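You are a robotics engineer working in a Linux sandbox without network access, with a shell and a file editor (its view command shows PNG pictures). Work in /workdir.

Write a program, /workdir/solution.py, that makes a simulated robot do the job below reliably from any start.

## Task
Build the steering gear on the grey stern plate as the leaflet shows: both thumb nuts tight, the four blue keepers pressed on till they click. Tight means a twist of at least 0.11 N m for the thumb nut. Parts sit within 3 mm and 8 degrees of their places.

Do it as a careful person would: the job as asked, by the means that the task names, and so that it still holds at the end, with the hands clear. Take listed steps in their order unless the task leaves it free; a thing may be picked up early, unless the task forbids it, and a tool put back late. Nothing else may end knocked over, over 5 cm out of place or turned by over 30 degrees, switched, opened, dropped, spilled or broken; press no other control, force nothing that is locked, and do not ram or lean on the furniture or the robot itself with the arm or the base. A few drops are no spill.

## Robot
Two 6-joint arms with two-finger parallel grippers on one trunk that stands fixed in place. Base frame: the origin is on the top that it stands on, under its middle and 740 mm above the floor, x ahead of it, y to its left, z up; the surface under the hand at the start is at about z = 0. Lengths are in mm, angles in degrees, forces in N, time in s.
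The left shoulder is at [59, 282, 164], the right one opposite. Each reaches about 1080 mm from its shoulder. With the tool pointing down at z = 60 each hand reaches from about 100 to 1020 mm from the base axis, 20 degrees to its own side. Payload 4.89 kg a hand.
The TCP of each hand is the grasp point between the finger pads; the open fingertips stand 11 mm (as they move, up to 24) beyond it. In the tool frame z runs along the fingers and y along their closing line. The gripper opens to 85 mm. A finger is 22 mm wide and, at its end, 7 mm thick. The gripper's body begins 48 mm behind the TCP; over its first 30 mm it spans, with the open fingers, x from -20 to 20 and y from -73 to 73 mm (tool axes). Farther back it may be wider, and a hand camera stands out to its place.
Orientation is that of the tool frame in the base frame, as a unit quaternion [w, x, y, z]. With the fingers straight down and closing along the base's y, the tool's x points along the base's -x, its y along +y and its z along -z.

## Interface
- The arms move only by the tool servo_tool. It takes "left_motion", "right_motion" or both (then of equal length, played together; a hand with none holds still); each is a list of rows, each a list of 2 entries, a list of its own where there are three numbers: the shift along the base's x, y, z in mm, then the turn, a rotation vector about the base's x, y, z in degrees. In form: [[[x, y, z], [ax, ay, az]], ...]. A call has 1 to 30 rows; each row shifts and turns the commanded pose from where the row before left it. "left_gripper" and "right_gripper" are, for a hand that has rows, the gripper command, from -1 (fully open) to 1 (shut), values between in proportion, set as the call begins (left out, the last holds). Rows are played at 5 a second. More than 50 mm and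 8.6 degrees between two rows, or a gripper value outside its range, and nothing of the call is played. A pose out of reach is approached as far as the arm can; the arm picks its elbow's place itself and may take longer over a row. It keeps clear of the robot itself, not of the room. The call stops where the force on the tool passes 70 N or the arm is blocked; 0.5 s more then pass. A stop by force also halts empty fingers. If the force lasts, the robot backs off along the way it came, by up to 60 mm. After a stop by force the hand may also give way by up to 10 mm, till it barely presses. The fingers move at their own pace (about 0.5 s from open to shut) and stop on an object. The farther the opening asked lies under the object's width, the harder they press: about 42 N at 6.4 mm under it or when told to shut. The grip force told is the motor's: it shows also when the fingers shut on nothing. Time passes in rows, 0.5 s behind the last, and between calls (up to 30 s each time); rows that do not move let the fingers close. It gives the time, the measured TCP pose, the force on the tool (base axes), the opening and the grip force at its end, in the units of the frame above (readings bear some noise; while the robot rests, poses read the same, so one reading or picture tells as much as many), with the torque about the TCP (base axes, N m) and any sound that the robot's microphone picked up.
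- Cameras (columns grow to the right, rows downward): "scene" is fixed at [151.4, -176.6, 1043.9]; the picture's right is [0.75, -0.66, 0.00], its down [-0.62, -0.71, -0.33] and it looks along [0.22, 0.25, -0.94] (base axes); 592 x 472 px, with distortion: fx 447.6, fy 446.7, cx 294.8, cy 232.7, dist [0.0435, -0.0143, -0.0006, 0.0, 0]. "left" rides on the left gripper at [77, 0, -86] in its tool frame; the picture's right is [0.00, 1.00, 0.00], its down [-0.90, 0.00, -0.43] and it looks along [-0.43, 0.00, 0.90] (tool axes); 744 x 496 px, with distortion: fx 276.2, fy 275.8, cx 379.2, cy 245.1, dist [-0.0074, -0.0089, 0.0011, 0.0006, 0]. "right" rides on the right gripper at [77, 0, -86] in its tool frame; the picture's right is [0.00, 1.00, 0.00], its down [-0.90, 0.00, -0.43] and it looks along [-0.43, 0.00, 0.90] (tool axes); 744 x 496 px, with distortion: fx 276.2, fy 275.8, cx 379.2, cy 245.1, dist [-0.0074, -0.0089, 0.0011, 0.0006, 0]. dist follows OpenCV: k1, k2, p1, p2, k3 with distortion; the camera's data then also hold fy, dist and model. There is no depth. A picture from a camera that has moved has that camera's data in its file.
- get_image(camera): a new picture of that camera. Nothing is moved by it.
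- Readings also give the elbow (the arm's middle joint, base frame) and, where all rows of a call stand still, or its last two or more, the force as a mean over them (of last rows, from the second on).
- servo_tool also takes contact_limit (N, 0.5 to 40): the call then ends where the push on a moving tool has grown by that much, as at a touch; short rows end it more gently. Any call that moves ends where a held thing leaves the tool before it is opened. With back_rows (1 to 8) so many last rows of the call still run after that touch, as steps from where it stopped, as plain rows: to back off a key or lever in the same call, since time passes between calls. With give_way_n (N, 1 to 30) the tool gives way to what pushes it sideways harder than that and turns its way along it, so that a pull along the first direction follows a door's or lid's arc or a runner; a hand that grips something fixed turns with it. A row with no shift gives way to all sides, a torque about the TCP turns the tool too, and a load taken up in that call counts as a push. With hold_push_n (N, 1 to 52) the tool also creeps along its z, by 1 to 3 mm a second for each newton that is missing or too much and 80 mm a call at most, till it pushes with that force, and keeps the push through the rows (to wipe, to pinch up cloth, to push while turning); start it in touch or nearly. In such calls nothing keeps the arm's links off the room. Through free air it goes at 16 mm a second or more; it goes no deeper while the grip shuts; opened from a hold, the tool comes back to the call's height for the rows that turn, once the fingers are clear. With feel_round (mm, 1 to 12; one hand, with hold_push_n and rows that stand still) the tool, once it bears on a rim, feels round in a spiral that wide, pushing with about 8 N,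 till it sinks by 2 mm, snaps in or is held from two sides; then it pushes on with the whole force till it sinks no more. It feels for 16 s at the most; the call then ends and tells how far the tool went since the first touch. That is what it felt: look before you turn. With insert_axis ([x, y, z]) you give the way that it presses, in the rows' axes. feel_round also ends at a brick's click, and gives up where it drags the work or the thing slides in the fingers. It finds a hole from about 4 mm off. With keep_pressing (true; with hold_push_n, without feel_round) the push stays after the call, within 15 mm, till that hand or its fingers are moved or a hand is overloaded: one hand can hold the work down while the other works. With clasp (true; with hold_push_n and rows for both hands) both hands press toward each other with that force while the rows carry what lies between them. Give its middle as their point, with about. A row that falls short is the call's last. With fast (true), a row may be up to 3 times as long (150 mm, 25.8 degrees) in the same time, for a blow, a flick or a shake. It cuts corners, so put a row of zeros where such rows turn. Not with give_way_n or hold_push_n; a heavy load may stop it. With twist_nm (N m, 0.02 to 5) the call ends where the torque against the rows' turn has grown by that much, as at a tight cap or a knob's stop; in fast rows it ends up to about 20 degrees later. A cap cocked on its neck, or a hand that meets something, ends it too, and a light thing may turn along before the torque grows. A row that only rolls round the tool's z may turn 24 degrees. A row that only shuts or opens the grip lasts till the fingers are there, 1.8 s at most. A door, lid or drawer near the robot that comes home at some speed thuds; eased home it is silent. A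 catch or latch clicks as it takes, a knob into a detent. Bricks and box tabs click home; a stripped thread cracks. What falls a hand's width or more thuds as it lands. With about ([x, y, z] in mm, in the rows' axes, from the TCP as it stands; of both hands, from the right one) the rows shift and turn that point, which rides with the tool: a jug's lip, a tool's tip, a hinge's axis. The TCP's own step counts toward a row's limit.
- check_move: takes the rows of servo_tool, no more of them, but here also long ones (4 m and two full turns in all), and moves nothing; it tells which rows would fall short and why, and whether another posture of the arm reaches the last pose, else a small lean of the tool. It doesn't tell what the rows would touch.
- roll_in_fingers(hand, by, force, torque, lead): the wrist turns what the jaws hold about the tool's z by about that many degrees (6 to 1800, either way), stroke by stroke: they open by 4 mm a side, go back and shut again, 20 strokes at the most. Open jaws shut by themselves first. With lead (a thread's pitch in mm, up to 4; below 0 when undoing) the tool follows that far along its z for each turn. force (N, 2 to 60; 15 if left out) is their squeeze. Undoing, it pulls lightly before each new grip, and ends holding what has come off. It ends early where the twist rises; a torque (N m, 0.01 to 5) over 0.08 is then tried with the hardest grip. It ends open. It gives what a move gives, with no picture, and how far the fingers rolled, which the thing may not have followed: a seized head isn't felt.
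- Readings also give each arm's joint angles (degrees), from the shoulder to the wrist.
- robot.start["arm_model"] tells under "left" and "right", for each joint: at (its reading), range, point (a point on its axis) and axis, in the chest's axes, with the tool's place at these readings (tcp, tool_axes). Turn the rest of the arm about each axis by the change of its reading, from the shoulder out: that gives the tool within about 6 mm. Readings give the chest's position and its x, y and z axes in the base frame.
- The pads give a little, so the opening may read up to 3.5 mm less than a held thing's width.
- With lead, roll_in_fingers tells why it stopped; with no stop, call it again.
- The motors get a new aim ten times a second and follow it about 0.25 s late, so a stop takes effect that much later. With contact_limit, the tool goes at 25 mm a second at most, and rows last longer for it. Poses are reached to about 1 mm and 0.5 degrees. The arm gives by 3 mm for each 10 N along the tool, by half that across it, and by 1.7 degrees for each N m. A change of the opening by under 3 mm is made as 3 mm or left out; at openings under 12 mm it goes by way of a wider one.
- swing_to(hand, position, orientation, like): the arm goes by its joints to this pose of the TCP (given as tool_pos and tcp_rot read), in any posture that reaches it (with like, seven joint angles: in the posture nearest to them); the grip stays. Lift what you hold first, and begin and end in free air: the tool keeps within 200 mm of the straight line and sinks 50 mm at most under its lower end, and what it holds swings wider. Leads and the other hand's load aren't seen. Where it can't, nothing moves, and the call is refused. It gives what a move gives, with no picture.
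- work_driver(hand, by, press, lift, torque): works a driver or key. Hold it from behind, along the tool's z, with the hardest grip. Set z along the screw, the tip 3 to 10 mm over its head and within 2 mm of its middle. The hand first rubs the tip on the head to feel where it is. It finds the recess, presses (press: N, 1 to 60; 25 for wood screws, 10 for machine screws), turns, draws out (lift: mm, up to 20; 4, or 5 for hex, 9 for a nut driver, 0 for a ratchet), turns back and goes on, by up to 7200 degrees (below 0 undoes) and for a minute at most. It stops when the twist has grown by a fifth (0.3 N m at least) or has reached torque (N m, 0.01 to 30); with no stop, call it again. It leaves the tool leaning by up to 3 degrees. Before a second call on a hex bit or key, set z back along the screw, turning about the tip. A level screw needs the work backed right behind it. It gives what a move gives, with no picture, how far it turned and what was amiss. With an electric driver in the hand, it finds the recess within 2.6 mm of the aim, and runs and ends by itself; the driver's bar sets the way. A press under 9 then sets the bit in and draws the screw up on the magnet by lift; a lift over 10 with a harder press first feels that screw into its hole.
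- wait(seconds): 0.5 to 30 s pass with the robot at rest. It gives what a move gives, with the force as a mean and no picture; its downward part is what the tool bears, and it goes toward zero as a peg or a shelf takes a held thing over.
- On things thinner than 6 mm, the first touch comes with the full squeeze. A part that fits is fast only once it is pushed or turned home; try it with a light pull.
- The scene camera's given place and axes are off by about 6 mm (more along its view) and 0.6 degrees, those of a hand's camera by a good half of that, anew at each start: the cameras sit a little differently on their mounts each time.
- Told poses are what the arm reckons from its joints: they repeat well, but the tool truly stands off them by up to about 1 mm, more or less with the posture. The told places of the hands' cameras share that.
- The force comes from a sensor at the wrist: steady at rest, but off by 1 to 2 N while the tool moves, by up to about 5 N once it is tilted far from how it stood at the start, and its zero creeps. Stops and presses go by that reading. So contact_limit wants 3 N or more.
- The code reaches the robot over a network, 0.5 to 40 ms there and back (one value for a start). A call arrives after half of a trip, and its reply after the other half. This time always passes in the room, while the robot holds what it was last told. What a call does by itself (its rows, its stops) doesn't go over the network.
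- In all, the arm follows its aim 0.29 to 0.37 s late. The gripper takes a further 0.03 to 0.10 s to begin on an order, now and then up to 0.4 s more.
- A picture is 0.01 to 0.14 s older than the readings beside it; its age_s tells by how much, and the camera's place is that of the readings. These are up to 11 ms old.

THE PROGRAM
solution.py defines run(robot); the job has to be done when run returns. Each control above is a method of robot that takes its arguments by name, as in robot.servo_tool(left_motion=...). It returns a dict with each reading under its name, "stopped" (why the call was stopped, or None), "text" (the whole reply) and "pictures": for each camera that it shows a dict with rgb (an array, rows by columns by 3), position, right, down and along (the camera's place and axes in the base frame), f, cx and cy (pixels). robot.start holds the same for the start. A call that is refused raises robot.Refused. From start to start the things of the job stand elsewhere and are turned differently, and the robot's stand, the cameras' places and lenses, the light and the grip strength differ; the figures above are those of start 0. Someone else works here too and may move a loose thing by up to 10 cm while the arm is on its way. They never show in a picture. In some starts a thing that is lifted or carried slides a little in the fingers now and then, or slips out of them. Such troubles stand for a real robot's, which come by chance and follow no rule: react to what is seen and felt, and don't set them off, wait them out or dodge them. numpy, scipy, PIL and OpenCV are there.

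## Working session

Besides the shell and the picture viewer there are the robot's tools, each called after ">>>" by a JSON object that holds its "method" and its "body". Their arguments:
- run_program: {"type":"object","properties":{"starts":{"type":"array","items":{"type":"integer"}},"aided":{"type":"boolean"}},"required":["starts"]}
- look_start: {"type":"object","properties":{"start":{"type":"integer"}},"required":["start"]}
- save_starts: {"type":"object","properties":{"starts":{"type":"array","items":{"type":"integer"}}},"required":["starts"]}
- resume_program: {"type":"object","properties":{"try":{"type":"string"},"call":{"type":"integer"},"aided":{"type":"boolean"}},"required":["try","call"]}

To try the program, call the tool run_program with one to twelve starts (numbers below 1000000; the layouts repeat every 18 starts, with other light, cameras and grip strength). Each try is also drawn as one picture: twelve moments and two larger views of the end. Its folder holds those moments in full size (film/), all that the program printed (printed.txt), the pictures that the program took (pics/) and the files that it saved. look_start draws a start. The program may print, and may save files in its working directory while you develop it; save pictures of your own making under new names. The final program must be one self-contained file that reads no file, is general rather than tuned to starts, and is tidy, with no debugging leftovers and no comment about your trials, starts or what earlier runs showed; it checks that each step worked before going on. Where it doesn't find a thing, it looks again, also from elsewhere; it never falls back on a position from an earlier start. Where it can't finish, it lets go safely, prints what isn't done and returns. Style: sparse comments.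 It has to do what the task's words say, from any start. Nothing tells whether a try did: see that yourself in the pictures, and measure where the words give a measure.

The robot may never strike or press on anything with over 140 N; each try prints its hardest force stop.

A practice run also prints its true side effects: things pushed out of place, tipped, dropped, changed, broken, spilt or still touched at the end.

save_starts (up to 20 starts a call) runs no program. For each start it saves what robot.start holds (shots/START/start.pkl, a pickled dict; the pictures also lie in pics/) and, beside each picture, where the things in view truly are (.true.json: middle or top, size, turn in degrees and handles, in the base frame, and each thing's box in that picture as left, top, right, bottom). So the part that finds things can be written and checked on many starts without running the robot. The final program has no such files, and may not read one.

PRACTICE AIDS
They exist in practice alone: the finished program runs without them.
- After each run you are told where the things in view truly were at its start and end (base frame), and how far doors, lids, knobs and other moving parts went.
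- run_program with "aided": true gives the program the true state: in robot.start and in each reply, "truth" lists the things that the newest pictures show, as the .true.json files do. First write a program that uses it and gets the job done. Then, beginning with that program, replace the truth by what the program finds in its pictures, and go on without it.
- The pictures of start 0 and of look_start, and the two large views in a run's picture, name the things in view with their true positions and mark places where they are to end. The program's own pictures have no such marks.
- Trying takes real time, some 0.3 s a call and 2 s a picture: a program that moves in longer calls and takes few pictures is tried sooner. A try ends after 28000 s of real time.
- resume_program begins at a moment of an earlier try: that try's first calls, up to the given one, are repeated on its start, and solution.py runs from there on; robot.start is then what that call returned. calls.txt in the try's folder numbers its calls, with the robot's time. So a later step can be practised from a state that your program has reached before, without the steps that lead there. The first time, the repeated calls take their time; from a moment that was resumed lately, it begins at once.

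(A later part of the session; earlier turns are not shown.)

```bash
cd /workdir && cat src/g_find.py src/h_survey.py
```

```text
# ---------------------------------------------------------------- finding the fixtures

def greenness(rgb):
    rgb = np.asarray(rgb, np.float32)
    return (rgb[..., 1] - (rgb[..., 0] + rgb[..., 2]) / 2) / (rgb.sum(-1) + 30)


def sample(image, uv):
    uv = np.clip(np.round(uv).astype(int), 0, np.array(image.shape[1::-1]) - 1)
    return image[uv[..., 1], uv[..., 0]]


def mean_map(views, images, points):
    """The mean over the views of what their images hold at points; 0 where none shows them."""
    total, count = np.zeros(len(points)), np.zeros(len(points))
    for view, image in zip(views, images):
        seen = view.shows(points)
        total += seen * sample(image, view.project(points))
        count += seen
    return total / np.maximum(count, 1)


def guess_plate(views):
    """The plate's pose, from the grey patches that it and its stands make on the green mat."""
    cell, half = 4.0, 68
    grid = np.stack(np.meshgrid(np.arange(-150, 850, cell), np.arange(-650, 650, cell), [8.0], indexing="ij"), -1)[:, :, 0]
    grey = [np.clip((0.08 - greenness(view.smooth())) * 25, -1, 1) for view in views]
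    plan = mean_map(views, grey, grid.reshape(-1, 3)).reshape(grid.shape[:2]).astype(np.float32)
    patch = np.stack(np.meshgrid(*[np.arange(-half, half + 1) * cell] * 2, [2.0], indexing="ij"), -1).reshape(-1, 3)
    found = []
    for yaw in range(0, 360, 6):
        local = patch @ rot(Z, yaw)
        apart = np.minimum(*[Body(shape, Pose()).distance(local, 30) for shape in (PLATE, STANDS)])
        pattern = np.select([apart < 0, apart < 28], [1 / np.sum(apart < 0), -1 / np.sum((apart >= 0) & (apart < 28))])
        match = cv2.matchTemplate(plan, pattern.reshape(2 * half + 1, -1).astype(np.float32), cv2.TM_CCORR)
        i, j = np.unravel_index(match.argmax(), match.shape)
        found.append((match[i, j], Pose(grid[i + half, j + half] * (1, 1, 0), rot(Z, yaw))))
    return max(found, key=lambda pair: pair[0])[1]


def guess_leaflet(views, plate):
    """The leaflet's pose: the sloping white face beyond the plate."""
    face = np.array([(x, y, 0) for x in (6, 40, 100) for y in np.linspace(-203, 203, 15)])
    beside = np.array([(x, y, 0) for x in (6, 40, 100) for y in (-220, 220)] * 3
                      + [(-7, y, 9) for y in np.linspace(-203, 203, 15)])
    white = []
    for view in views:
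        level = np.median(sample(view.smooth(), view.project(plate([(-50, y, 12) for y in range(-80, 0, 4)]))))
        white.append(np.clip(2 * view.smooth().min(2) / max(level, 60) - 1, 0, 1))

    def best(xs, ys, yaws):
        poses = [Pose((x, y, LEAFLET_FOOT), rot(Z, yaw) @ rot(Y, -LEAFLET_SLOPE)) for x in xs for y in ys for yaw in yaws]
        shade = mean_map(views, white, np.vstack([pose(np.vstack([face, beside])) for pose in poses])).reshape(len(poses), -1)
        return poses[np.argmax(shade[:, :len(face)].mean(1) - shade[:, len(face):].mean(1))]

    ahead = heading(plate.R[:, 0])
    pose = best(plate.p[0] + np.arange(120, 400, 10), plate.p[1] + np.arange(-300, 300, 15), ahead + np.arange(-12, 13, 4))
    return best(pose.p[0] + np.arange(-12, 13, 3), pose.p[1] + np.arange(-16, 17, 4), heading(pose.R[:, 0]) + np.arange(-4, 5))


def plate_grey(views, plate):
    points = plate.pose([(x, y, 12.2) for x in range(-70, -15, 10) for y in range(-80, 81, 10)])
    return np.median(np.vstack([sample(view.smooth(), view.project(points))[view.shows(points, [plate])]
                                for view in views]), axis=0).astype(np.float32)


# ---------------------------------------------------------------- finding the parts

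VOXEL = 3.0
GREY_KINDS = ("servo", "horn", "nut")
SURE = 0.66


def colour_masks(view, behind):
    """For each kind of part: the pixels that speak for it, and those that say nothing.

    behind names, for every third pixel, the known thing that would show there without the part.
    """
    def showing(*names):
        return np.kron(np.isin(behind, names), np.ones((3, 3), bool))[:view.size[1], :view.size[0]]

    def tint(low, high, least, darkest=0.12):
        return ((hue - low) % 360 < high - low) & (rich > least) & (light > darkest)

    hue, rich, light = cv2.split(cv2.cvtColor(view.smooth() / view.mount.grey, cv2.COLOR_RGB2HSV))
    masks = {"red tiller": tint(-15, 14, 0.45), "green tiller": tint(112, 143, 0.52, 0.08),
             "drag link": tint(16, 35, 0.45), "tie bar": tint(43, 64, 0.45, 0.6),
             "keeper": tint(208, 245, 0.3, 0.25), "bush": tint(33, 46, 0.45) | tint(33, 108, 0.5) & (light < 0.9)}
    masks = {kind: (mask, showing(kind)) for kind, mask in masks.items()}
    table, grey = showing("table"), rich < 0.23
    paler, darker = np.zeros((2, *table.shape), bool)
    for name in ("plate", "stands"):
        flat = cv2.erode(showing(name).astype(np.float32), np.ones((5, 5)))
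        usual = cv2.blur(light * flat, (61, 61)) / (cv2.blur(flat, (61, 61)) + 1e-6)
        paler |= (flat > 0) & (light > 1.2 * usual)
        darker |= (flat > 0) & (light < 0.7 * usual)
    warm = tint(10, 60, 0.045, 0.3) & showing("plate", "stands")
    dark = (light < 0.75) & (grey | tint(190, 260, 0, 0)) | (light < 0.1)
    masks["servo"] = dark & (table | darker), dark
    masks["horn"] = grey & (light > 0.6) & (table | paler | warm), grey & ~table
    masks["nut"] = grey & (table | paler | warm), ~table
    return masks


def clouds(views, known, kinds, low, high):
    """For each kind, the points between two corners that most views show in its colour."""
    axes = [np.arange(a, b, VOXEL, dtype=np.float32) for a, b in zip(low, high)]
    points = np.stack(np.meshgrid(*axes, indexing="ij"), -1).reshape(-1, 3)
    alive = np.arange(len(points))
    yes, no = np.zeros((2, len(kinds), len(points)), np.float32)
    names = np.array([body.name for body in known] + ["robot", "table"])
    for view in views:
        depth, height, which = view.depths(known)
        behind = names[which]
        for name, level in (("plate", 13.5), ("stands", 5.3)):
            behind[(behind == name) & (np.abs(height - level) > 1)] = "post"
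        local = view.pose.local(points[alive]).astype(np.float32)
        uv = np.round(view.pixels(local)).astype(int)
        inside = np.flatnonzero((local[:, 2] > 40) & (uv >= 0).all(1) & (uv < view.size).all(1))
        distance = np.linalg.norm(local[inside], axis=1)
        visible = distance < depth[uv[inside, 1] // 3, uv[inside, 0] // 3] + 1
        at, (u, v) = alive[inside[visible]], uv[inside[visible]].T
        weight = np.minimum(1.0, 330 / distance[visible]) ** 2
        masks = colour_masks(view, behind)
        for k, kind in enumerate(kinds):
            mask, mute = masks[kind]
            mask = mask & ~mute if kind not in GREY_KINDS else cv2.erode(mask.astype(np.uint8), np.ones((3, 3)))
            hit = cv2.dilate(mask.astype(np.uint8), np.ones((5, 5) if kind in GREY_KINDS else (3, 3)))[v, u] > 0
            yes[k, at] += weight * hit
            no[k, at] += weight * ~hit * np.where(mute[v, u], 0.3, 1)
        alive = alive[(no[:, alive] < 2.5 + yes[:, alive]).any(0)]
    solid = (yes > min(1.6, 0.45 * len(views))) & (no < 0.4 * yes)
    return {kind: points[solid[k]].astype(float) for k, kind in enumerate(kinds)}


def clumps(cloud, known, margin):
    """The cloud's separate clumps outside the known things."""
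    for body in known:
        cloud = cloud[body.distance(cloud, 6) > max(margin, 3 * (body.name == "leaflet"))]
    if len(cloud) < 8:
        return []
    cells = tuple(np.round((cloud - cloud.min(0)) / VOXEL).astype(int).T)
    solid = np.zeros(np.max(cells, axis=1) + 1, bool)
    solid[cells] = True
    labels = ndimage.label(solid, np.ones((3, 3, 3)))[0][cells]
    return [cloud[labels == label] for label in np.unique(labels) if np.sum(labels == label) >= 8]


@functools.lru_cache(maxsize=None)
def coloured_core(kind):
    """Points that fill the part, without its pins and stock."""
    shape = SHAPES[kind]
    points = np.stack(np.meshgrid(*[np.arange(a + 0.7, b, 1.5) for a, b in zip(shape.low, shape.high)]), -1).reshape(-1, 3)
    thick = Shape(shape.boxes, shape.cylinders[shape.cylinders[:, 2] > 4], step=10)
    return points[thick.distance(points) < 0.8]


def long_axis(points):
    return np.linalg.eigh(np.cov(points.T))[1][:, -1]


def guesses(kind, clump, near):
    """The poses that a part may have in a clump of its colour."""
    core = coloured_core(kind)
    if kind in ROUND:
        turns = [between(Z, axis) for axis in [Z, -Z] + [rot(Z, yaw) @ (1, 0, 0.1) for yaw in range(0, 360, 30)]]
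    else:
        boxy = kind in ("servo", "horn")
        axis = long_axis(clump * (1, 1, not boxy))
        own = (Y if kind == "servo" else X) if boxy else long_axis(core)
        rolls = range(0, 360, 90) if boxy else (0, 45, 90, 135) if kind in LINKS else range(0, 360, 30)
        level = [rot(Z, heading(sign * axis)) @ between(own, (1, 0, sign * axis[2] / np.hypot(*axis[:2])))
                 if kind != "servo" else rot(Z, heading(sign * axis) - 90) for sign in (1, -1)]
        turns = [rot(axis, roll) @ R for roll in rolls for R in level[:1 if kind in LINKS else 2]]
    poses = []
    frame = rot(Z, heading(long_axis(clump)))
    for R in turns:
        turned = core @ R.T
        spans = [np.percentile(points @ frame, (2, 98), axis=0).mean(0) for points in (clump, turned)]
        body = Body(SHAPES[kind], Pose(frame @ (spans[0] - spans[1]), R))
        drop = headroom(body, near)
        poses.append(body.pose.shifted(-Z * (drop if abs(drop) < 14 else 0)))
    return poses


def headroom(body, near):
    """How far a body would fall; below zero where it is sunk in."""
    points = body.points
    drops = [points[:, 2].min()]
    for thing in near:
        lifts = np.arange(-15, 6.0)
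        free = [thing.distance(points[::3] + Z * lift, 1).min() > -1.5 for lift in lifts]
        if free[-1] and not all(free):
            drops.append(-lifts[np.flatnonzero(np.logical_not(free))[-1]] - 2)
    return min(drops)


def fitness(body, views, near):
    """How well a body shows in the views where it is, and rests on something there (0 to 1)."""
    score, count = agreement(views, body, near, slack=1.0)
    gap = min([body.points[:, 2].min()] + [body.clearance(thing) for thing in near])
    return score * min(1, count / 60) / (1 + 0.12 * max(0, abs(gap) - 2))


def best_views(views, body, others, count):
    """The views that show a body best, from directions that differ."""
    marks = body.points[::max(1, len(body.points) // 25)]
    merit = np.array([view.shows(marks, others).mean() * min(view.scale(body.middle), 2.0) for view in views])
    sights = unit([view.pose.p - body.middle for view in views])
    chosen = []
    while len(chosen) < count and merit.max(initial=0) > 0.1:
        chosen.append(views[merit.argmax()])
        merit *= np.clip(np.linalg.norm(sights - sights[merit.argmax()], axis=1) / 0.6, 0, 1)
    return chosen


def refit(body, views, near, reach, cameras=False):
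    fit(views, [(body, spreads(4, 4, 4, 10, 10, 10))], others=near, reach=reach, cameras=cameras)
    return body


def settle(bodies, views, near):
    """The best of these guesses once they are fitted to the views, and its fitness."""
    def ranked(bodies):
        return sorted(((body, fitness(body, views, near)) for body in bodies), key=lambda pair: -pair[1])

    leaders = [body for body, _ in ranked(refit(body, views, near, 6) for body in bodies)[:3]]
    best = leaders[0]
    leaders += [Body(best.shape, best.pose.shifted(4 * way), best.name) for way in np.vstack([best.pose.R.T, -best.pose.R.T])]
    return ranked(refit(body, views, near, 4) for body in leaders)[0]


def identify(kind, clump, views, known):
    """The part that fits a clump best, and how surely it is one (0 to 1)."""
    near = [body for body in known if body.distance(clump.mean(0)[None])[0] < 110]
    bodies = [Body(SHAPES[kind], pose, kind) for pose in guesses(kind, clump, near)]
    views = best_views(views, bodies[0], near, 4)
    if len(views) < 2:
        return bodies[0], 0.0
    body, score = settle(bodies, views, near)
    return body, score * min(1.0, 1.6 * np.mean(body.distance(clump) < 6))


def find_parts(views, known, wanted, low, high):
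    """The wanted parts (kind: how many) that show between two corners, each with its sureness."""
    found = []
    cloud = clouds(views, known, list(wanted), low, high)
    for kind in sorted(wanted, key=list(KIT).index):
        size = len(coloured_core(kind)) / 8 * 1.5 + 60
        for _ in range(wanted[kind]):
            things = known + [body for body, _ in found]
            best = None, 0.45
            candidates = clumps(cloud[kind], things, 3.5 if kind in GREY_KINDS else 0)
            for clump in sorted(candidates, key=lambda clump: abs(np.log(len(clump) / size)))[:6]:
                if best[1] < SURE and 0.08 < len(clump) / size < 6:
                    best = max(best, identify(kind, clump, views, things), key=lambda pair: pair[1])
            if best[0]:
                found.append(best)
                cloud[kind] = cloud[kind][best[0].distance(cloud[kind], 8) > 5]
    return found


# ---------------------------------------------------------------- the survey

LEVEL = spreads(20, 20, 20, 0.15, 0.15, 5)
ABOVE_ALL = 75.0


def outward(arm):
    return 1 if arm.side == "left" else -1


class Survey(Cell):
    """Finds the plate, the leaflet and the parts, and keeps the cameras true to the plate."""

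    def __init__(self, robot):
        super().__init__(robot)
        self.fitted, self.last_seen, self.views = [], [], []
        self.turns = itertools.cycle((0, 70, -70, 35, -35))

    def find_fixtures(self):
        for arm in self.arms:
            arm.glide(arm.aim.shifted(Z * max(2.0, 330 - arm.aim.p[2])), gap=OPEN)
        overviews = []
        for attempt in range(3):
            for arm, (x, y, azimuth) in itertools.product(self.arms, ((420, 60, 180), (330, 30, 90))):
                target = (x - 70 * attempt, (y + 90 * attempt) * outward(arm), 0)
                overviews += self.look_from((arm, viewpoint(target, (azimuth + turn) * outward(arm), 20, 440))
                                            for turn in (0, -25, 25, -50))
            self.plate = Body(PLATE, guess_plate(overviews), "plate")
            for arm in self.arms:
                arm.mount.error[:] = 0
            fit(overviews, [(self.plate, spreads(20, 20, 1, 0.1, 0.1, 5))], reach=14, mounts=True)
            if agreement(overviews, self.plate, slack=1.5)[0] > 0.4:
                break
        else:
            raise Trouble("the stern plate isn't in sight")
        frame = self.plate.pose
        face = Body(LEAFLET_FACE, guess_leaflet(overviews, frame))
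        fit(overviews, [(face, spreads(8, 8, 0.5, 0.1, 0.1, 2))], reach=14, cameras=False)
        stands, rack = Body(STANDS, frame, "stands"), Body(RACK, frame, "rack")
        self.fixtures += [self.plate, stands, rack, Body(LEAFLET, face.pose, "leaflet")]
        self.zones += [block(-400, 450, 345, 900, 45, frame), block(100, 450, 430, 900, 290, frame)]
        self.floor = ABOVE_ALL
        self.views = [view for arm in self.arms for view in self.calibrate(arm)]
        stands.pose = rack.pose = self.plate.pose

    def calibrate(self, arm):
        """Finds from pictures of the plate how the arm's camera sits and how far its reckoning is off."""
        views = []
        for x, azimuth, slant, distance in ((-50, 40, 18, 250), (-50, 90, 45, 235), (-30, 130, 16, 215),
                                            (-60, 180, 42, 230), (-50, 225, 16, 240)):
            target = self.plate.pose((x, 0, 25))
            views += self.look_from((arm, viewpoint(target, (azimuth + turn) * outward(arm), slant, distance + back))
                                    for back in (0, 30, 70) for turn in (0, 20, -20))
        seen = Body(PLATE, self.plate.pose, "plate")
        for reach in (16, 4):
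            fit(views, [(seen, LEVEL)], reach=reach, mounts=True)
        if len(views) < 3 or agreement(views, seen)[0] < 0.5:
            raise Trouble(f"the {arm.side} camera doesn't show the plate clearly")
        if arm is self.arms[0]:
            self.plate.pose = seen.pose.shifted(-Z * seen.pose((-50, 0, 0))[2])
        shift = self.plate.pose((-50, 0, 50)) - seen.pose((-50, 0, 50))
        arm.mount.bias += shift
        arm.aim, arm.at = arm.aim.shifted(shift), arm.at.shifted(shift)
        arm.mount.grey = plate_grey(views, self.plate)
        return views

    def sweep(self, turn):
        """Pictures of the whole work place from above."""
        views = []
        for arm in self.arms:
            rows = (20, 200) if arm.side == "left" else (-160, -350)
            for x, y in [(x, rows[0]) for x in (-210, -30, 150)] + [(x, rows[1]) for x in (150, -30, -210)]:
                target = self.plate.pose((x, y, 0))
                azimuth = (60 if x > 0 else 100) * outward(arm) + turn
                views += self.look_from((hand, viewpoint(target, azimuth + swing, slant, distance))
                                        for hand in (arm, self.other(arm)) for slant, distance in ((14, 290), (28, 340))
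                                        for swing in (0, 30, -30, 60, -60, 90, -90, 130, -130, 180))
        return views

    def look_round(self, point, distance, level=10.0):
        """Pictures of a spot from four sides."""
        target = np.r_[point[:2], level]
        arms = sorted(self.arms, key=lambda arm: -outward(arm) * point[1])
        views = []
        for azimuth in (45, 135, 225, 315):
            views += self.look_from((arm, viewpoint(target, azimuth * outward(arms[0]) + swing, slant, distance + back))
                                    for slant, back in ((30, 0), (15, 30), (25, 100)) for arm in arms
                                    for swing in (0, 25, -25))
        return views

    def missing(self):
        counts = {kind: count - sum(part.name == kind for part in self.parts) for kind, count in KIT.items()}
        return {kind: count for kind, count in counts.items() if count}

    def shown(self, part, views, least):
        """False where the views show that a part is no longer about where it was."""
        trial, others = Body(part.shape, part.pose), self.things(part)
        fit(views, [(trial, spreads(1.2, 1.2, 0.5, 1.5, 1.5, 2))], others=others, reach=5, cameras=False)
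        score, count = agreement(views, trial, others, slack=1.0)
        return count <= 40 or score > least

    def gather(self, views, low, high):
        """Takes note of the parts that have gone from between two corners, or surely show there; tells doubtful ones."""
        for part in self.things(*self.fixtures, *self.fitted):
            if (part.middle > low - 30)[:2].all() and (part.middle < high + 30)[:2].all():
                close = [view for view in views if view.scale(part.middle) > 0.7]
                if not self.shown(part, best_views(close, part, self.things(part), 4), 0.45):
                    self.parts.remove(part)
        doubtful = []
        for part, sureness in find_parts(views, self.things(), self.missing(), np.r_[low[:2], 1.5], np.r_[high[:2], 92]):
            part.views = best_views(views, part, self.things(), 4)
            (self.parts if sureness > SURE else doubtful).append(part)
        return doubtful

    def search_near(self, point, reach, distance):
        if self.missing():
            return self.gather(self.look_round(point, distance), point - reach, point + reach)
        return []

    def search(self, kind=None):
        """Looks for lost parts where they were last seen, then all over till one of a kind, or else every one, is known."""
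        while self.last_seen:
            for part in self.search_near(self.last_seen.pop(), 150, 250):
                self.search_near(part.middle, 70, 200)
        for _ in range(3):
            if not self.missing() or any(part.name == kind for part in self.things(*self.fitted)):
                return
            views, self.views = self.sweep(next(self.turns)) + self.views, []
            middle = self.plate.pose.p
            for part in self.gather(views, np.maximum(middle - (400, 520, 0), (10, -600, 0)), middle + (330, 380, 0)):
                self.search_near(part.middle, 70, 200)

    def lose(self, part):
        if part in self.parts:
            self.parts.remove(part)
            self.last_seen.append(part.middle)
        if part in self.fitted:
            self.fitted.remove(part)
```

```bash
cd /workdir && grep -E "^#(227|228|229|230|232) " runs/020_start3/log.txt | cut -c1-900; ls runs/020_start3/film; for s in 5 6 8 10 11 15 4; do echo start $s; grep -E "roll<tighten" runs/020_start$s/log.txt | head -4 | cut -c1-330; done
```

```text
#227 275s l serv glide<travel p[-100.17   -0.8   115.22] F[0.7 0.2 0.5] T[-0.01  0.12  0.  ] g31.3/0.0  left joints allow a turn about the tool's z of: [170.0, -180.0]
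#228 277s l serv feel<tighten p[-100.2    -1.12   89.92] F[0.4 0.6 0.5] T[-0.07  0.07  0.  ] g31.3/0.1  left joints allow a turn about the tool's z of: [170.0, -180.0]
#229 279s l serv roll<tighten p[-80.8    4.66  94.11] F[-1.5 -2.3  5.2] T[-0.04  0.11  0.06] g31.5/0.1 stopped in row 7 (left hand): the force on the tool passed its limit at 76 N (the readings left joints allow a turn about the tool's z of: [240.0, -100.0] stops so far: 1, the hardest at 76 N
#230 281s l serv roll<tighten p[-76.61   3.78  91.59] F[ 0.2  0.4 -0.3] T[-0.06  0.02  0.01] g18.9/0.0 stopped in row 6 (left hand): the torque grew by the amount asked left joints allow a turn about the tool's z of: [200.0, -150.0] stops so far: 1, the hardest at 76 N
#232 288s l serv roll<tighten p[-72.26  13.4   90.36] F[15.2 37.9  3.7] T[ 0.51  0.1  -0.77] g29.9/0.0  left joints allow a turn about the tool's z of: [300.0, -50.0] stops so far: 1, the hardest at 76 N
00_0s.png
01_36s.png
02_66s.png
03_96s.png
04_153s.png
05_195s.png
06_248s.png
07_308s.png
08_388s.png
09_512s.png
10_638s.png
11_762s.png
start 5
#241 275s l serv roll<tighten p[-84.63  12.87  93.63] F[1.4 1.8 1.2] T[-0.08 -0.09 -0.05] g31.9/0.1 stopped in row 8 (left hand): the force on the tool passed its limit at 78 N (the readings left joints allow a turn about the tool's z of: [270.0, -70.0] stops so far: 1, the hardest at 78 N
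#242 276s l serv roll<tighten p[-82.83  12.78  93.12] F[ 1.3 -0.2  0.6] T[0.07 0.12 0.01] g18.1/0.0 stopped in row 5 (left hand): the torque grew by the amount asked left joints allow a turn about the tool's z of: [220.0, -130.0] stops so far: 1, the hardest at 78 N
#243 281s l serv roll<tighten p[-82.13  12.08  93.02] F[ 4.9 -0.3  1.6] T[0.1  0.02 0.03] g0.0/23.0  left joints allow a turn about the tool's z of: [180.0, -160.0] stops so far: 1, the hardest at 78 N
#244 284s l serv roll<tighten p[-77.71  29.6   91.13] F[19.5 63.3 10.6] T[ 1.04  0.2  -1.41] g29.3/0.1  left joints allow a turn about the tool's z of: [290.0, -50.0] stops so far: 1, the hardest at 78 N
start 6
#241 287s l serv roll<tighten p[-88.38  15.37  94.33] F[2.5 1.6 1.9] T[ 0.03 -0.06 -0.02] g32.0/0.1 stopped in row 8 (left hand): the force on the tool passed its limit at 77 N (the readings left joints allow a turn about the tool's z of: [280.0, -60.0] stops so far: 1, the hardest at 77 N
#242 289s l serv roll<tighten p[-87.77  13.17  96.23] F[ 1.9 -1.9  1.8] T[0.2  0.03 0.01] g18.0/0.0 stopped in row 5 (left hand): the torque grew by the amount asked left joints allow a turn about the tool's z of: [240.0, -100.0] stops so far: 1, the hardest at 77 N
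#243 291s l serv roll<tighten p[-87.07  13.36  96.13] F[ 1.9 -0.3  1.1] T[0.21 0.   0.01] g0.0/25.4 stopped in row 6 (left hand): the held thing left the tool left joints allow a turn about the tool's z of: [240.0, -110.0] stops so far: 1, the hardest at 77 N
#244 293s l serv roll<tighten p[-86.18  16.57  93.73] F[ 4.2 12.   4.9] T[ 0.34  0.04 -0.22] g31.6/0.0  left joints allow a turn about the tool's z of: [300.0, -50.0] stops so far: 1, the hardest at 77 N
start 8
#221 294s l serv roll<tighten p[-82.25   5.5   94.57] F[-0.6 -0.5  0.8] T[-0.01 -0.07 -0.06] g31.5/0.2 stopped in row 8 (left hand): the force on the tool passed its limit at 74 N (the readings left joints allow a turn about the tool's z of: [260.0, -80.0] stops so far: 1, the hardest at 74 N
#222 296s l serv roll<tighten p[-78.16   5.42  94.05] F[1.4 0.4 0.4] T[-0.04 -0.05  0.04] g18.4/0.1 stopped in row 6 (left hand): the torque grew by the amount asked left joints allow a turn about the tool's z of: [210.0, -140.0] stops so far: 1, the hardest at 74 N
#223 300s l serv roll<tighten p[-78.26   5.72  93.75] F[0.3 0.3 0. ] T[-0.06  0.03 -0.02] g0.0/17.8  left joints allow a turn about the tool's z of: [170.0, -170.0] stops so far: 1, the hardest at 74 N
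#224 302s l serv roll<tighten p[-75.59  13.43  91.26] F[12.4 27.6  3.8] T[ 0.45  0.03 -0.56] g29.7/0.0  left joints allow a turn about the tool's z of: [310.0, -40.0] stops so far: 1, the hardest at 74 N
start 10
#252 308s l serv roll<tighten p[-88.88  15.92  94.29] F[2.8 2.7 0.1] T[-0.05 -0.04 -0.03] g32.0/0.1 stopped in row 8 (left hand): the force on the tool passed its limit at 76 N (the readings left joints allow a turn about the tool's z of: [290.0, -60.0] stops so far: 1, the hardest at 76 N
#253 310s l serv roll<tighten p[-86.96  13.63  96.08] F[ 1.2 -0.1 -0.2] T[-0.14 -0.07  0.  ] g18.9/0.0 stopped in row 5 (left hand): the torque grew by the amount asked left joints allow a turn about the tool's z of: [240.0, -100.0] stops so far: 1, the hardest at 76 N
#254 314s l serv roll<tighten p[-87.06  13.72  96.48] F[2.2 1.4 1.4] T[-0.08 -0.05  0.01] g0.0/24.9  left joints allow a turn about the tool's z of: [210.0, -140.0] stops so far: 1, the hardest at 76 N
#255 317s l serv roll<tighten p[-82.13  31.74  94.88] F[1.7 2.3 0.2] T[ 0.04 -0.08 -0.05] g30.7/0.1 stopped in row 6 (left hand): the force on the tool passed its limit at 74 N (the readings left joints allow a turn about the tool's z of: [290.0, -50.0] stops so far: 2, the hardest at 76 N
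start 11
#228 281s l serv roll<tighten p[-84.86   6.98  94.67] F[ 0.2 -0.2  4. ] T[-0.02  0.06  0.01] g31.7/0.2 stopped in row 8 (left hand): the force on the tool passed its limit at 75 N (the readings left joints allow a turn about the tool's z of: [250.0, -90.0] stops so far: 1, the hardest at 75 N
#229 282s l serv roll<tighten p[-80.37   5.79  92.75] F[ 0.  -0.2  0. ] T[ 0.02 -0.02  0.01] g18.4/0.0 stopped in row 6 (left hand): the torque grew by the amount asked left joints allow a turn about the tool's z of: [200.0, -140.0] stops so far: 1, the hardest at 75 N
#230 287s l serv roll<tighten p[-79.46   5.39  94.34] F[ 4.3 -0.7  2.2] T[-0.05  0.07  0.01] g0.0/32.3  left joints allow a turn about the tool's z of: [170.0, -170.0] stops so far: 1, the hardest at 75 N
#231 290s l serv roll<tighten p[-76.89  15.6   90.84] F[15.5 38.1  5.4] T[ 0.48  0.15 -0.69] g29.9/0.0  left joints allow a turn about the tool's z of: [300.0, -40.0] stops so far: 1, the hardest at 75 N
start 15
#269 353s l serv roll<tighten p[-82.09   5.71  94.57] F[-1.1 -2.7  3.8] T[-0.08  0.07  0.07] g31.2/0.1 stopped in row 8 (left hand): the force on the tool passed its limit at 75 N (the readings left joints allow a turn about the tool's z of: [250.0, -90.0] stops so far: 1, the hardest at 75 N
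#270 355s l serv roll<tighten p[-76.09   5.74  93.76] F[3.9 1.3 1.4] T[-0.02 -0.11  0.09] g17.9/0.1 stopped in row 6 (left hand): the torque grew by the amount asked left joints allow a turn about the tool's z of: [200.0, -140.0] stops so far: 1, the hardest at 75 N
#271 360s l serv roll<tighten p[-76.89   5.14  92.36] F[-0.2 -0.1 -0.2] T[ 0.02 -0.05 -0.01] g0.0/26.6  left joints allow a turn about the tool's z of: [170.0, -180.0] stops so far: 1, the hardest at 75 N
#272 362s l serv roll<tighten p[-74.34  13.35  90.17] F[10.9 30.9  4.7] T[ 0.4   0.1  -0.65] g30.1/0.1  left joints allow a turn about the tool's z of: [310.0, -30.0] stops so far: 1, the hardest at 75 N
start 4
#270 335s r serv roll<tighten p[-94.71  -0.61  90.77] F[15.1  1.  -2.9] T[-0.08 -0.32 -0.38] g30.7/0.8  right joints allow a turn about the tool's z of: [300.0, -50.0] stops so far: 8, the hardest at 100 N
#271 338s r serv roll<tighten p[-100.92   -0.02   90.29] F[-2.   3.6  2.1] T[0.12 0.04 0.03] g20.4/6.5  right joints allow a turn about the tool's z of: [80.0, -260.0] stops so far: 8, the hardest at 100 N
#272 342s r serv roll<tighten p[-94.91  -0.61  90.67] F[16.3  0.8 -2.1] T[-0.05 -0.37 -0.43] g31.4/1.6  right joints allow a turn about the tool's z of: [300.0, -50.0] stops so far: 8, the hardest at 100 N
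#273 346s r serv roll<tighten p[-101.12   -0.02   89.79] F[-1.7  4.1  0. ] T[0.11 0.05 0.02] g20.4/4.8  right joints allow a turn about the tool's z of: [80.0, -260.0] stops so far: 8, the hardest at 100 N
```

```bash
cd /workdir && grep -n "def screw" -A45 src_015/k_build.py | head -90; grep -n "def free_sector" -A22 src_015/k_build.py; cat src/c_parts.py
```

```text
190:    def screw(self, arm, seat):
191-        """Runs a nut down in strokes with a light grip, then tightens it with a hard one."""
192-        part, width = arm.held, arm.width
193-        arm.feel(-Z * 8, 0.8, 3.5)
194-        middle = np.r_[part.pose.p[:2], self.plate.pose.p[2] + NUT_GRIP_LEVEL + tip_reach(width)]
195-        tool = Pose(middle, between(arm.aim.R[:, 2], -Z) @ arm.aim.R)
196-        low, high = self.free_sector(arm, tool, width)
197-        if high - low < 30:
198-            raise Trouble("there is no room to turn the nut")
199-        self.make_way(arm, [tool.turned(rot(Z, -turn)) for turn in np.linspace(low, high, 7)], 20)
200-        arm.held, part.pose = None, self.aim_for(seat, part.pose)
201-        arm.grip(width + 2 * PLAY)
202-        arm.glide(tool, step=3)
203-        turned, firm = 0, False
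204-        while turned < 3600:
205-            arm.roll(low + wrap(heading(arm.aim.R[:, 0]) - heading(tool.R[:, 0])), 23.5, width + 2 * PLAY,
206-                     np.clip(middle[2] - arm.aim.p[2], -3, 3))
207-            zero = arm.torque[2]
208-            if firm:
209-                firm = arm.roll(min(high - low, 56), 2, 0, twist_nm=0.14)
210-                if firm and abs(arm.torque[2] - zero) > 0.125:
211-                    return
212-            else:
213-                firm = arm.roll(high - low, 23.5, width - 2, -0.8, twist_nm=0.06)
214-            turned += high - low
215-        raise Trouble("the nut doesn't get tight")
216-
217-    def fit_part(self, seat):
218-        plan = self.fetch(seat)
219-        arm, part = plan.arm, plan.arm.held
220-        self.line_up(seat, plan)
221-        if seat.kind in LINKS:
222-            self.hook_on(arm, seat)
223-        else:
224-            self.enter(arm, seat)
225-        if seat.kind == "nut":
226-            self.screw(arm, seat)
227-        elif seat.kind == "keeper":
228-            self.click_home(arm, seat.push)
229-        else:
230-            self.push_home(arm, seat)
231-        arm.move(arm.at)
232-        self.release(arm)
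233-        part.pose = self.aim_for(seat, part.pose)
234-        score = self.measure(part, seat.supports(), spreads(1, 1, 3, 1, 1, 4), 6)
235-        off, askew = part.pose.gap_to(self.aim_for(seat, part.pose))
176:    def free_sector(self, arm, tool, width):
177-        """From and to which clockwise turn the open hand is clear round an upright tool pose."""
178-        things, ends = self.things(), []
179-        for step in (-4, 4):
180-            turn = 0
181-            while abs(turn) < 120:
182-                pose = tool.turned(rot(Z, -turn - step))
183-                if (finger_room(pose, width, things) < 1.5 or hand_room(pose, width, things) < 3
184-                        or not self.clear(arm, pose, hand=False, alone=True)):
185-                    break
186-                turn += step
187-            ends.append(turn)
188-        return ends
189-
190-    def screw(self, arm, seat):
191-        """Runs a nut down in strokes with a light grip, then tightens it with a hard one."""
192-        part, width = arm.held, arm.width
193-        arm.feel(-Z * 8, 0.8, 3.5)
194-        middle = np.r_[part.pose.p[:2], self.plate.pose.p[2] + NUT_GRIP_LEVEL + tip_reach(width)]
195-        tool = Pose(middle, between(arm.aim.R[:, 2], -Z) @ arm.aim.R)
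196-        low, high = self.free_sector(arm, tool, width)
197-        if high - low < 30:
198-            raise Trouble("there is no room to turn the nut")

# ---------------------------------------------------------------- the kit
# The plate's frame lies on the mat between the rudder tubes, with x towards the rounded end.

TUBES = ((0, 50), (0, -50))
STUDS = ((-100, -1), (-100, 81))
ARM_THICK, PIN_TOP = 4.5, 19.0


def square(half, z, side):
    corners = [(-half, -half, z), (half, -half, z), (half, half, z), (-half, half, z)]
    return [(corners[i - 1], corners[i], side) for i in range(4)]


def tiller_shape(length, pins):
    return Shape([(-length, 0, -5.8, 5.8, 0, ARM_THICK)],
                 [(0, 0, 8, 0, 17.8), (0, 0, 2.9, -32.7, 0)]
                 + [(-x, 0, 2.2, ARM_THICK, 18.6) for x in pins], step=1.2)


def link_shape(half):
    return Shape([(-half, half, -4.5, 4.5, 0, 4.3)], [(x, 0, 7, 0, 4.3) for x in (-half, half)],
                 [(x, 0, 2.8, z, side) for x in (-half, half) for z, side in ((4.3, 1), (0, -1))], step=1.2)


PLATE = Shape(
    [(-129.8, -20, -99.7, 99.7, 0, 12), (-20, 34.6, -45, 45, 0, 12),
     (-118.5, -115.4, 6.5, 73.5, 12, 27.2), (-84.6, -81.5, 6.5, 73.5, 12, 27.2),
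     (-118.5, -81.5, 6.5, 9.6, 12, 27.2), (-118.5, -81.5, 70.4, 73.5, 12, 27.2)],
    [(-20, y, 54.6, 0, 12) for y in (-45, 45)] + [(*at, 10.85, 12, 53.7) for at in TUBES]
    + [(*at, 5.95, 12, 48) for at in STUDS] + [(*at, 2, 48, 63.5) for at in STUDS],
    [(*at, 6.15, 53, 1) for at in TUBES]
    + [(*at, 2.9, 12.8, 1) for at in ((25, 0), (-45, 90), (-45, -90), (-120, -90))], step=2.5)

STANDS = Shape(
    [(-125, 55, 135, 225, 0, 3.8), (-125, 55, -235, -138, 0, 3.8)],
    [(35, 180, 7, 3.8, 37.7), (35, -165, 7, 3.8, 37.7), (-105, 155, 2.4, 3.8, 12.5), (-105, 205, 1.7, 3.8, 9.5),
     (-105, -160, 1.7, 3.8, 9.5), (-105, -215, 2.4, 3.8, 12.5)], step=3)
RACK = Shape([(66, 150, 26, 34, 0, 11.9), (66, 150, -34, -26, 0, 11.9), (103, 113, -26, 26, 0, 3.8)], step=2)

# The leaflet's frame lies on the middle of its foot edge, with x up its face and z out of it.
LEAFLET_SLOPE, LEAFLET_FOOT = 60.2, 5.0
LEAFLET_FACE = Shape([(0, 298, -210, 210, -2, 0)],
                     lines=[((7, -202, 0), (7, 202, 0), 1)] + [((7, y, 0), (260, y, 0), 1) for y in (-202, 202)], step=8)
LEAFLET = Shape([(-2, 300, -212, 212, -180, 1.5)], step=8)

TRUNK = Shape([(-115, 74, -40, 40, 75, 135)], [(0, 0, 53, 0, 75), (60, 420, 92, 0, 60), (60, -420, 92, 0, 60)], step=6)

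SHAPES = {
    "servo": Shape([(-14.6, 14.6, -29.9, 29.9, 0, 46.3), (-11, 11, -48, 48, 36, 39.1),
                    (-3, 3, -17, -11, 52, 63.5)], [(0, -14, 10, 46.3, 51.7)],
                   [(0, y, 3, z, side) for y in (-41, 41) for z, side in ((39.1, 1), (36, -1))]),
    "nut": Shape([], [(0, 0, 5.8, 0, 9.5), (0, 0, 11, 9.5, 22)],
                 [(0, 0, 2.2, 22, 1), (0, 0, 2.2, 0, -1)], step=1),
    "bush": Shape([], [(0, 0, 5.9, 0.3, 18.4), (0, 0, 9.5, 18.4, 27.7)],
                  [(0, 0, 3.2, 27.2, 1), (0, 0, 3.2, 0.3, -1)], step=1),
    "red tiller": tiller_shape(47, (40,)),
    "green tiller": tiller_shape(77, (40, 70)),
    "horn": Shape([(-8.05, 8.05, -8.05, 8.05, 0, 14), (8, 37, -6, 6, 0, ARM_THICK)],
                  [(30, 0, 2.35, ARM_THICK, 19)], lines=square(3.15, 14, 1) + square(3.15, 0, -1), step=1),
    "tie bar": link_shape(50),
    "drag link": link_shape(38),
    "keeper": Shape([], [(0, 0, 6.85, 0.2, 12.7)], [(0, 0, 2.8, 0.2, -1)], step=1),
}
KIT = {"drag link": 1, "tie bar": 1, "red tiller": 1, "green tiller": 1, "servo": 1, "bush": 2, "keeper": 4, "horn": 1, "nut": 2}
ROUND, LINKS, TILLERS = ("nut", "bush", "keeper"), ("tie bar", "drag link"), ("red tiller", "green tiller")
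SWINGING = (*TILLERS, "horn")


# ---------------------------------------------------------------- the gripper

CAMERA_CASE = Shape([(38, 100, -14, 14, -126, -100), (66, 96, -14, 14, -100, -84)], step=7)


def tip_reach(gap):
    """How far the fingertips stand beyond the TCP at an opening."""
    return np.sqrt(57.15 ** 2 - (gap / 2 - 5) ** 2) - 32.9


@functools.lru_cache(maxsize=None)
def gripper_shapes(gap):
    """The fingers, the rest of the hand, and its camera."""
    def both(half_width, inner, outer, z0, z1):
        return [(-half_width, half_width, inner, outer, z0, z1), (-half_width, half_width, -outer, -inner, z0, z1)]

    h, tip = gap / 2, tip_reach(gap)
    fingers = Shape(both(11, h, h + 7.5, tip - 38, tip) + both(8, h + 7.5, h + 13.5, tip - 38, tip - 6), step=2)
    links = both(12, h, h + 25, tip - 44, tip - 37)
    for back in (56, 68, 80, 92, 104):
        outer = np.interp(back, (54, 90), (h + 32, max(68, h + 31)))
        links += both(20, max(0.0, h * (110 - back) / 70 - 8), outer, tip - back, tip - back + 12)
    hand = Shape(links + [(-20, 20, -40, 40, -104, -48), (-55, -34, -19, 19, -121, -82)], [(0, 0, 38, -200, -103)],
                 step=7)
    return fingers, hand, CAMERA_CASE


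def gripper_at(pose, gap):
    return [Body(shape, pose, "gripper") for shape in gripper_shapes(round(gap * 2) / 2)]
```

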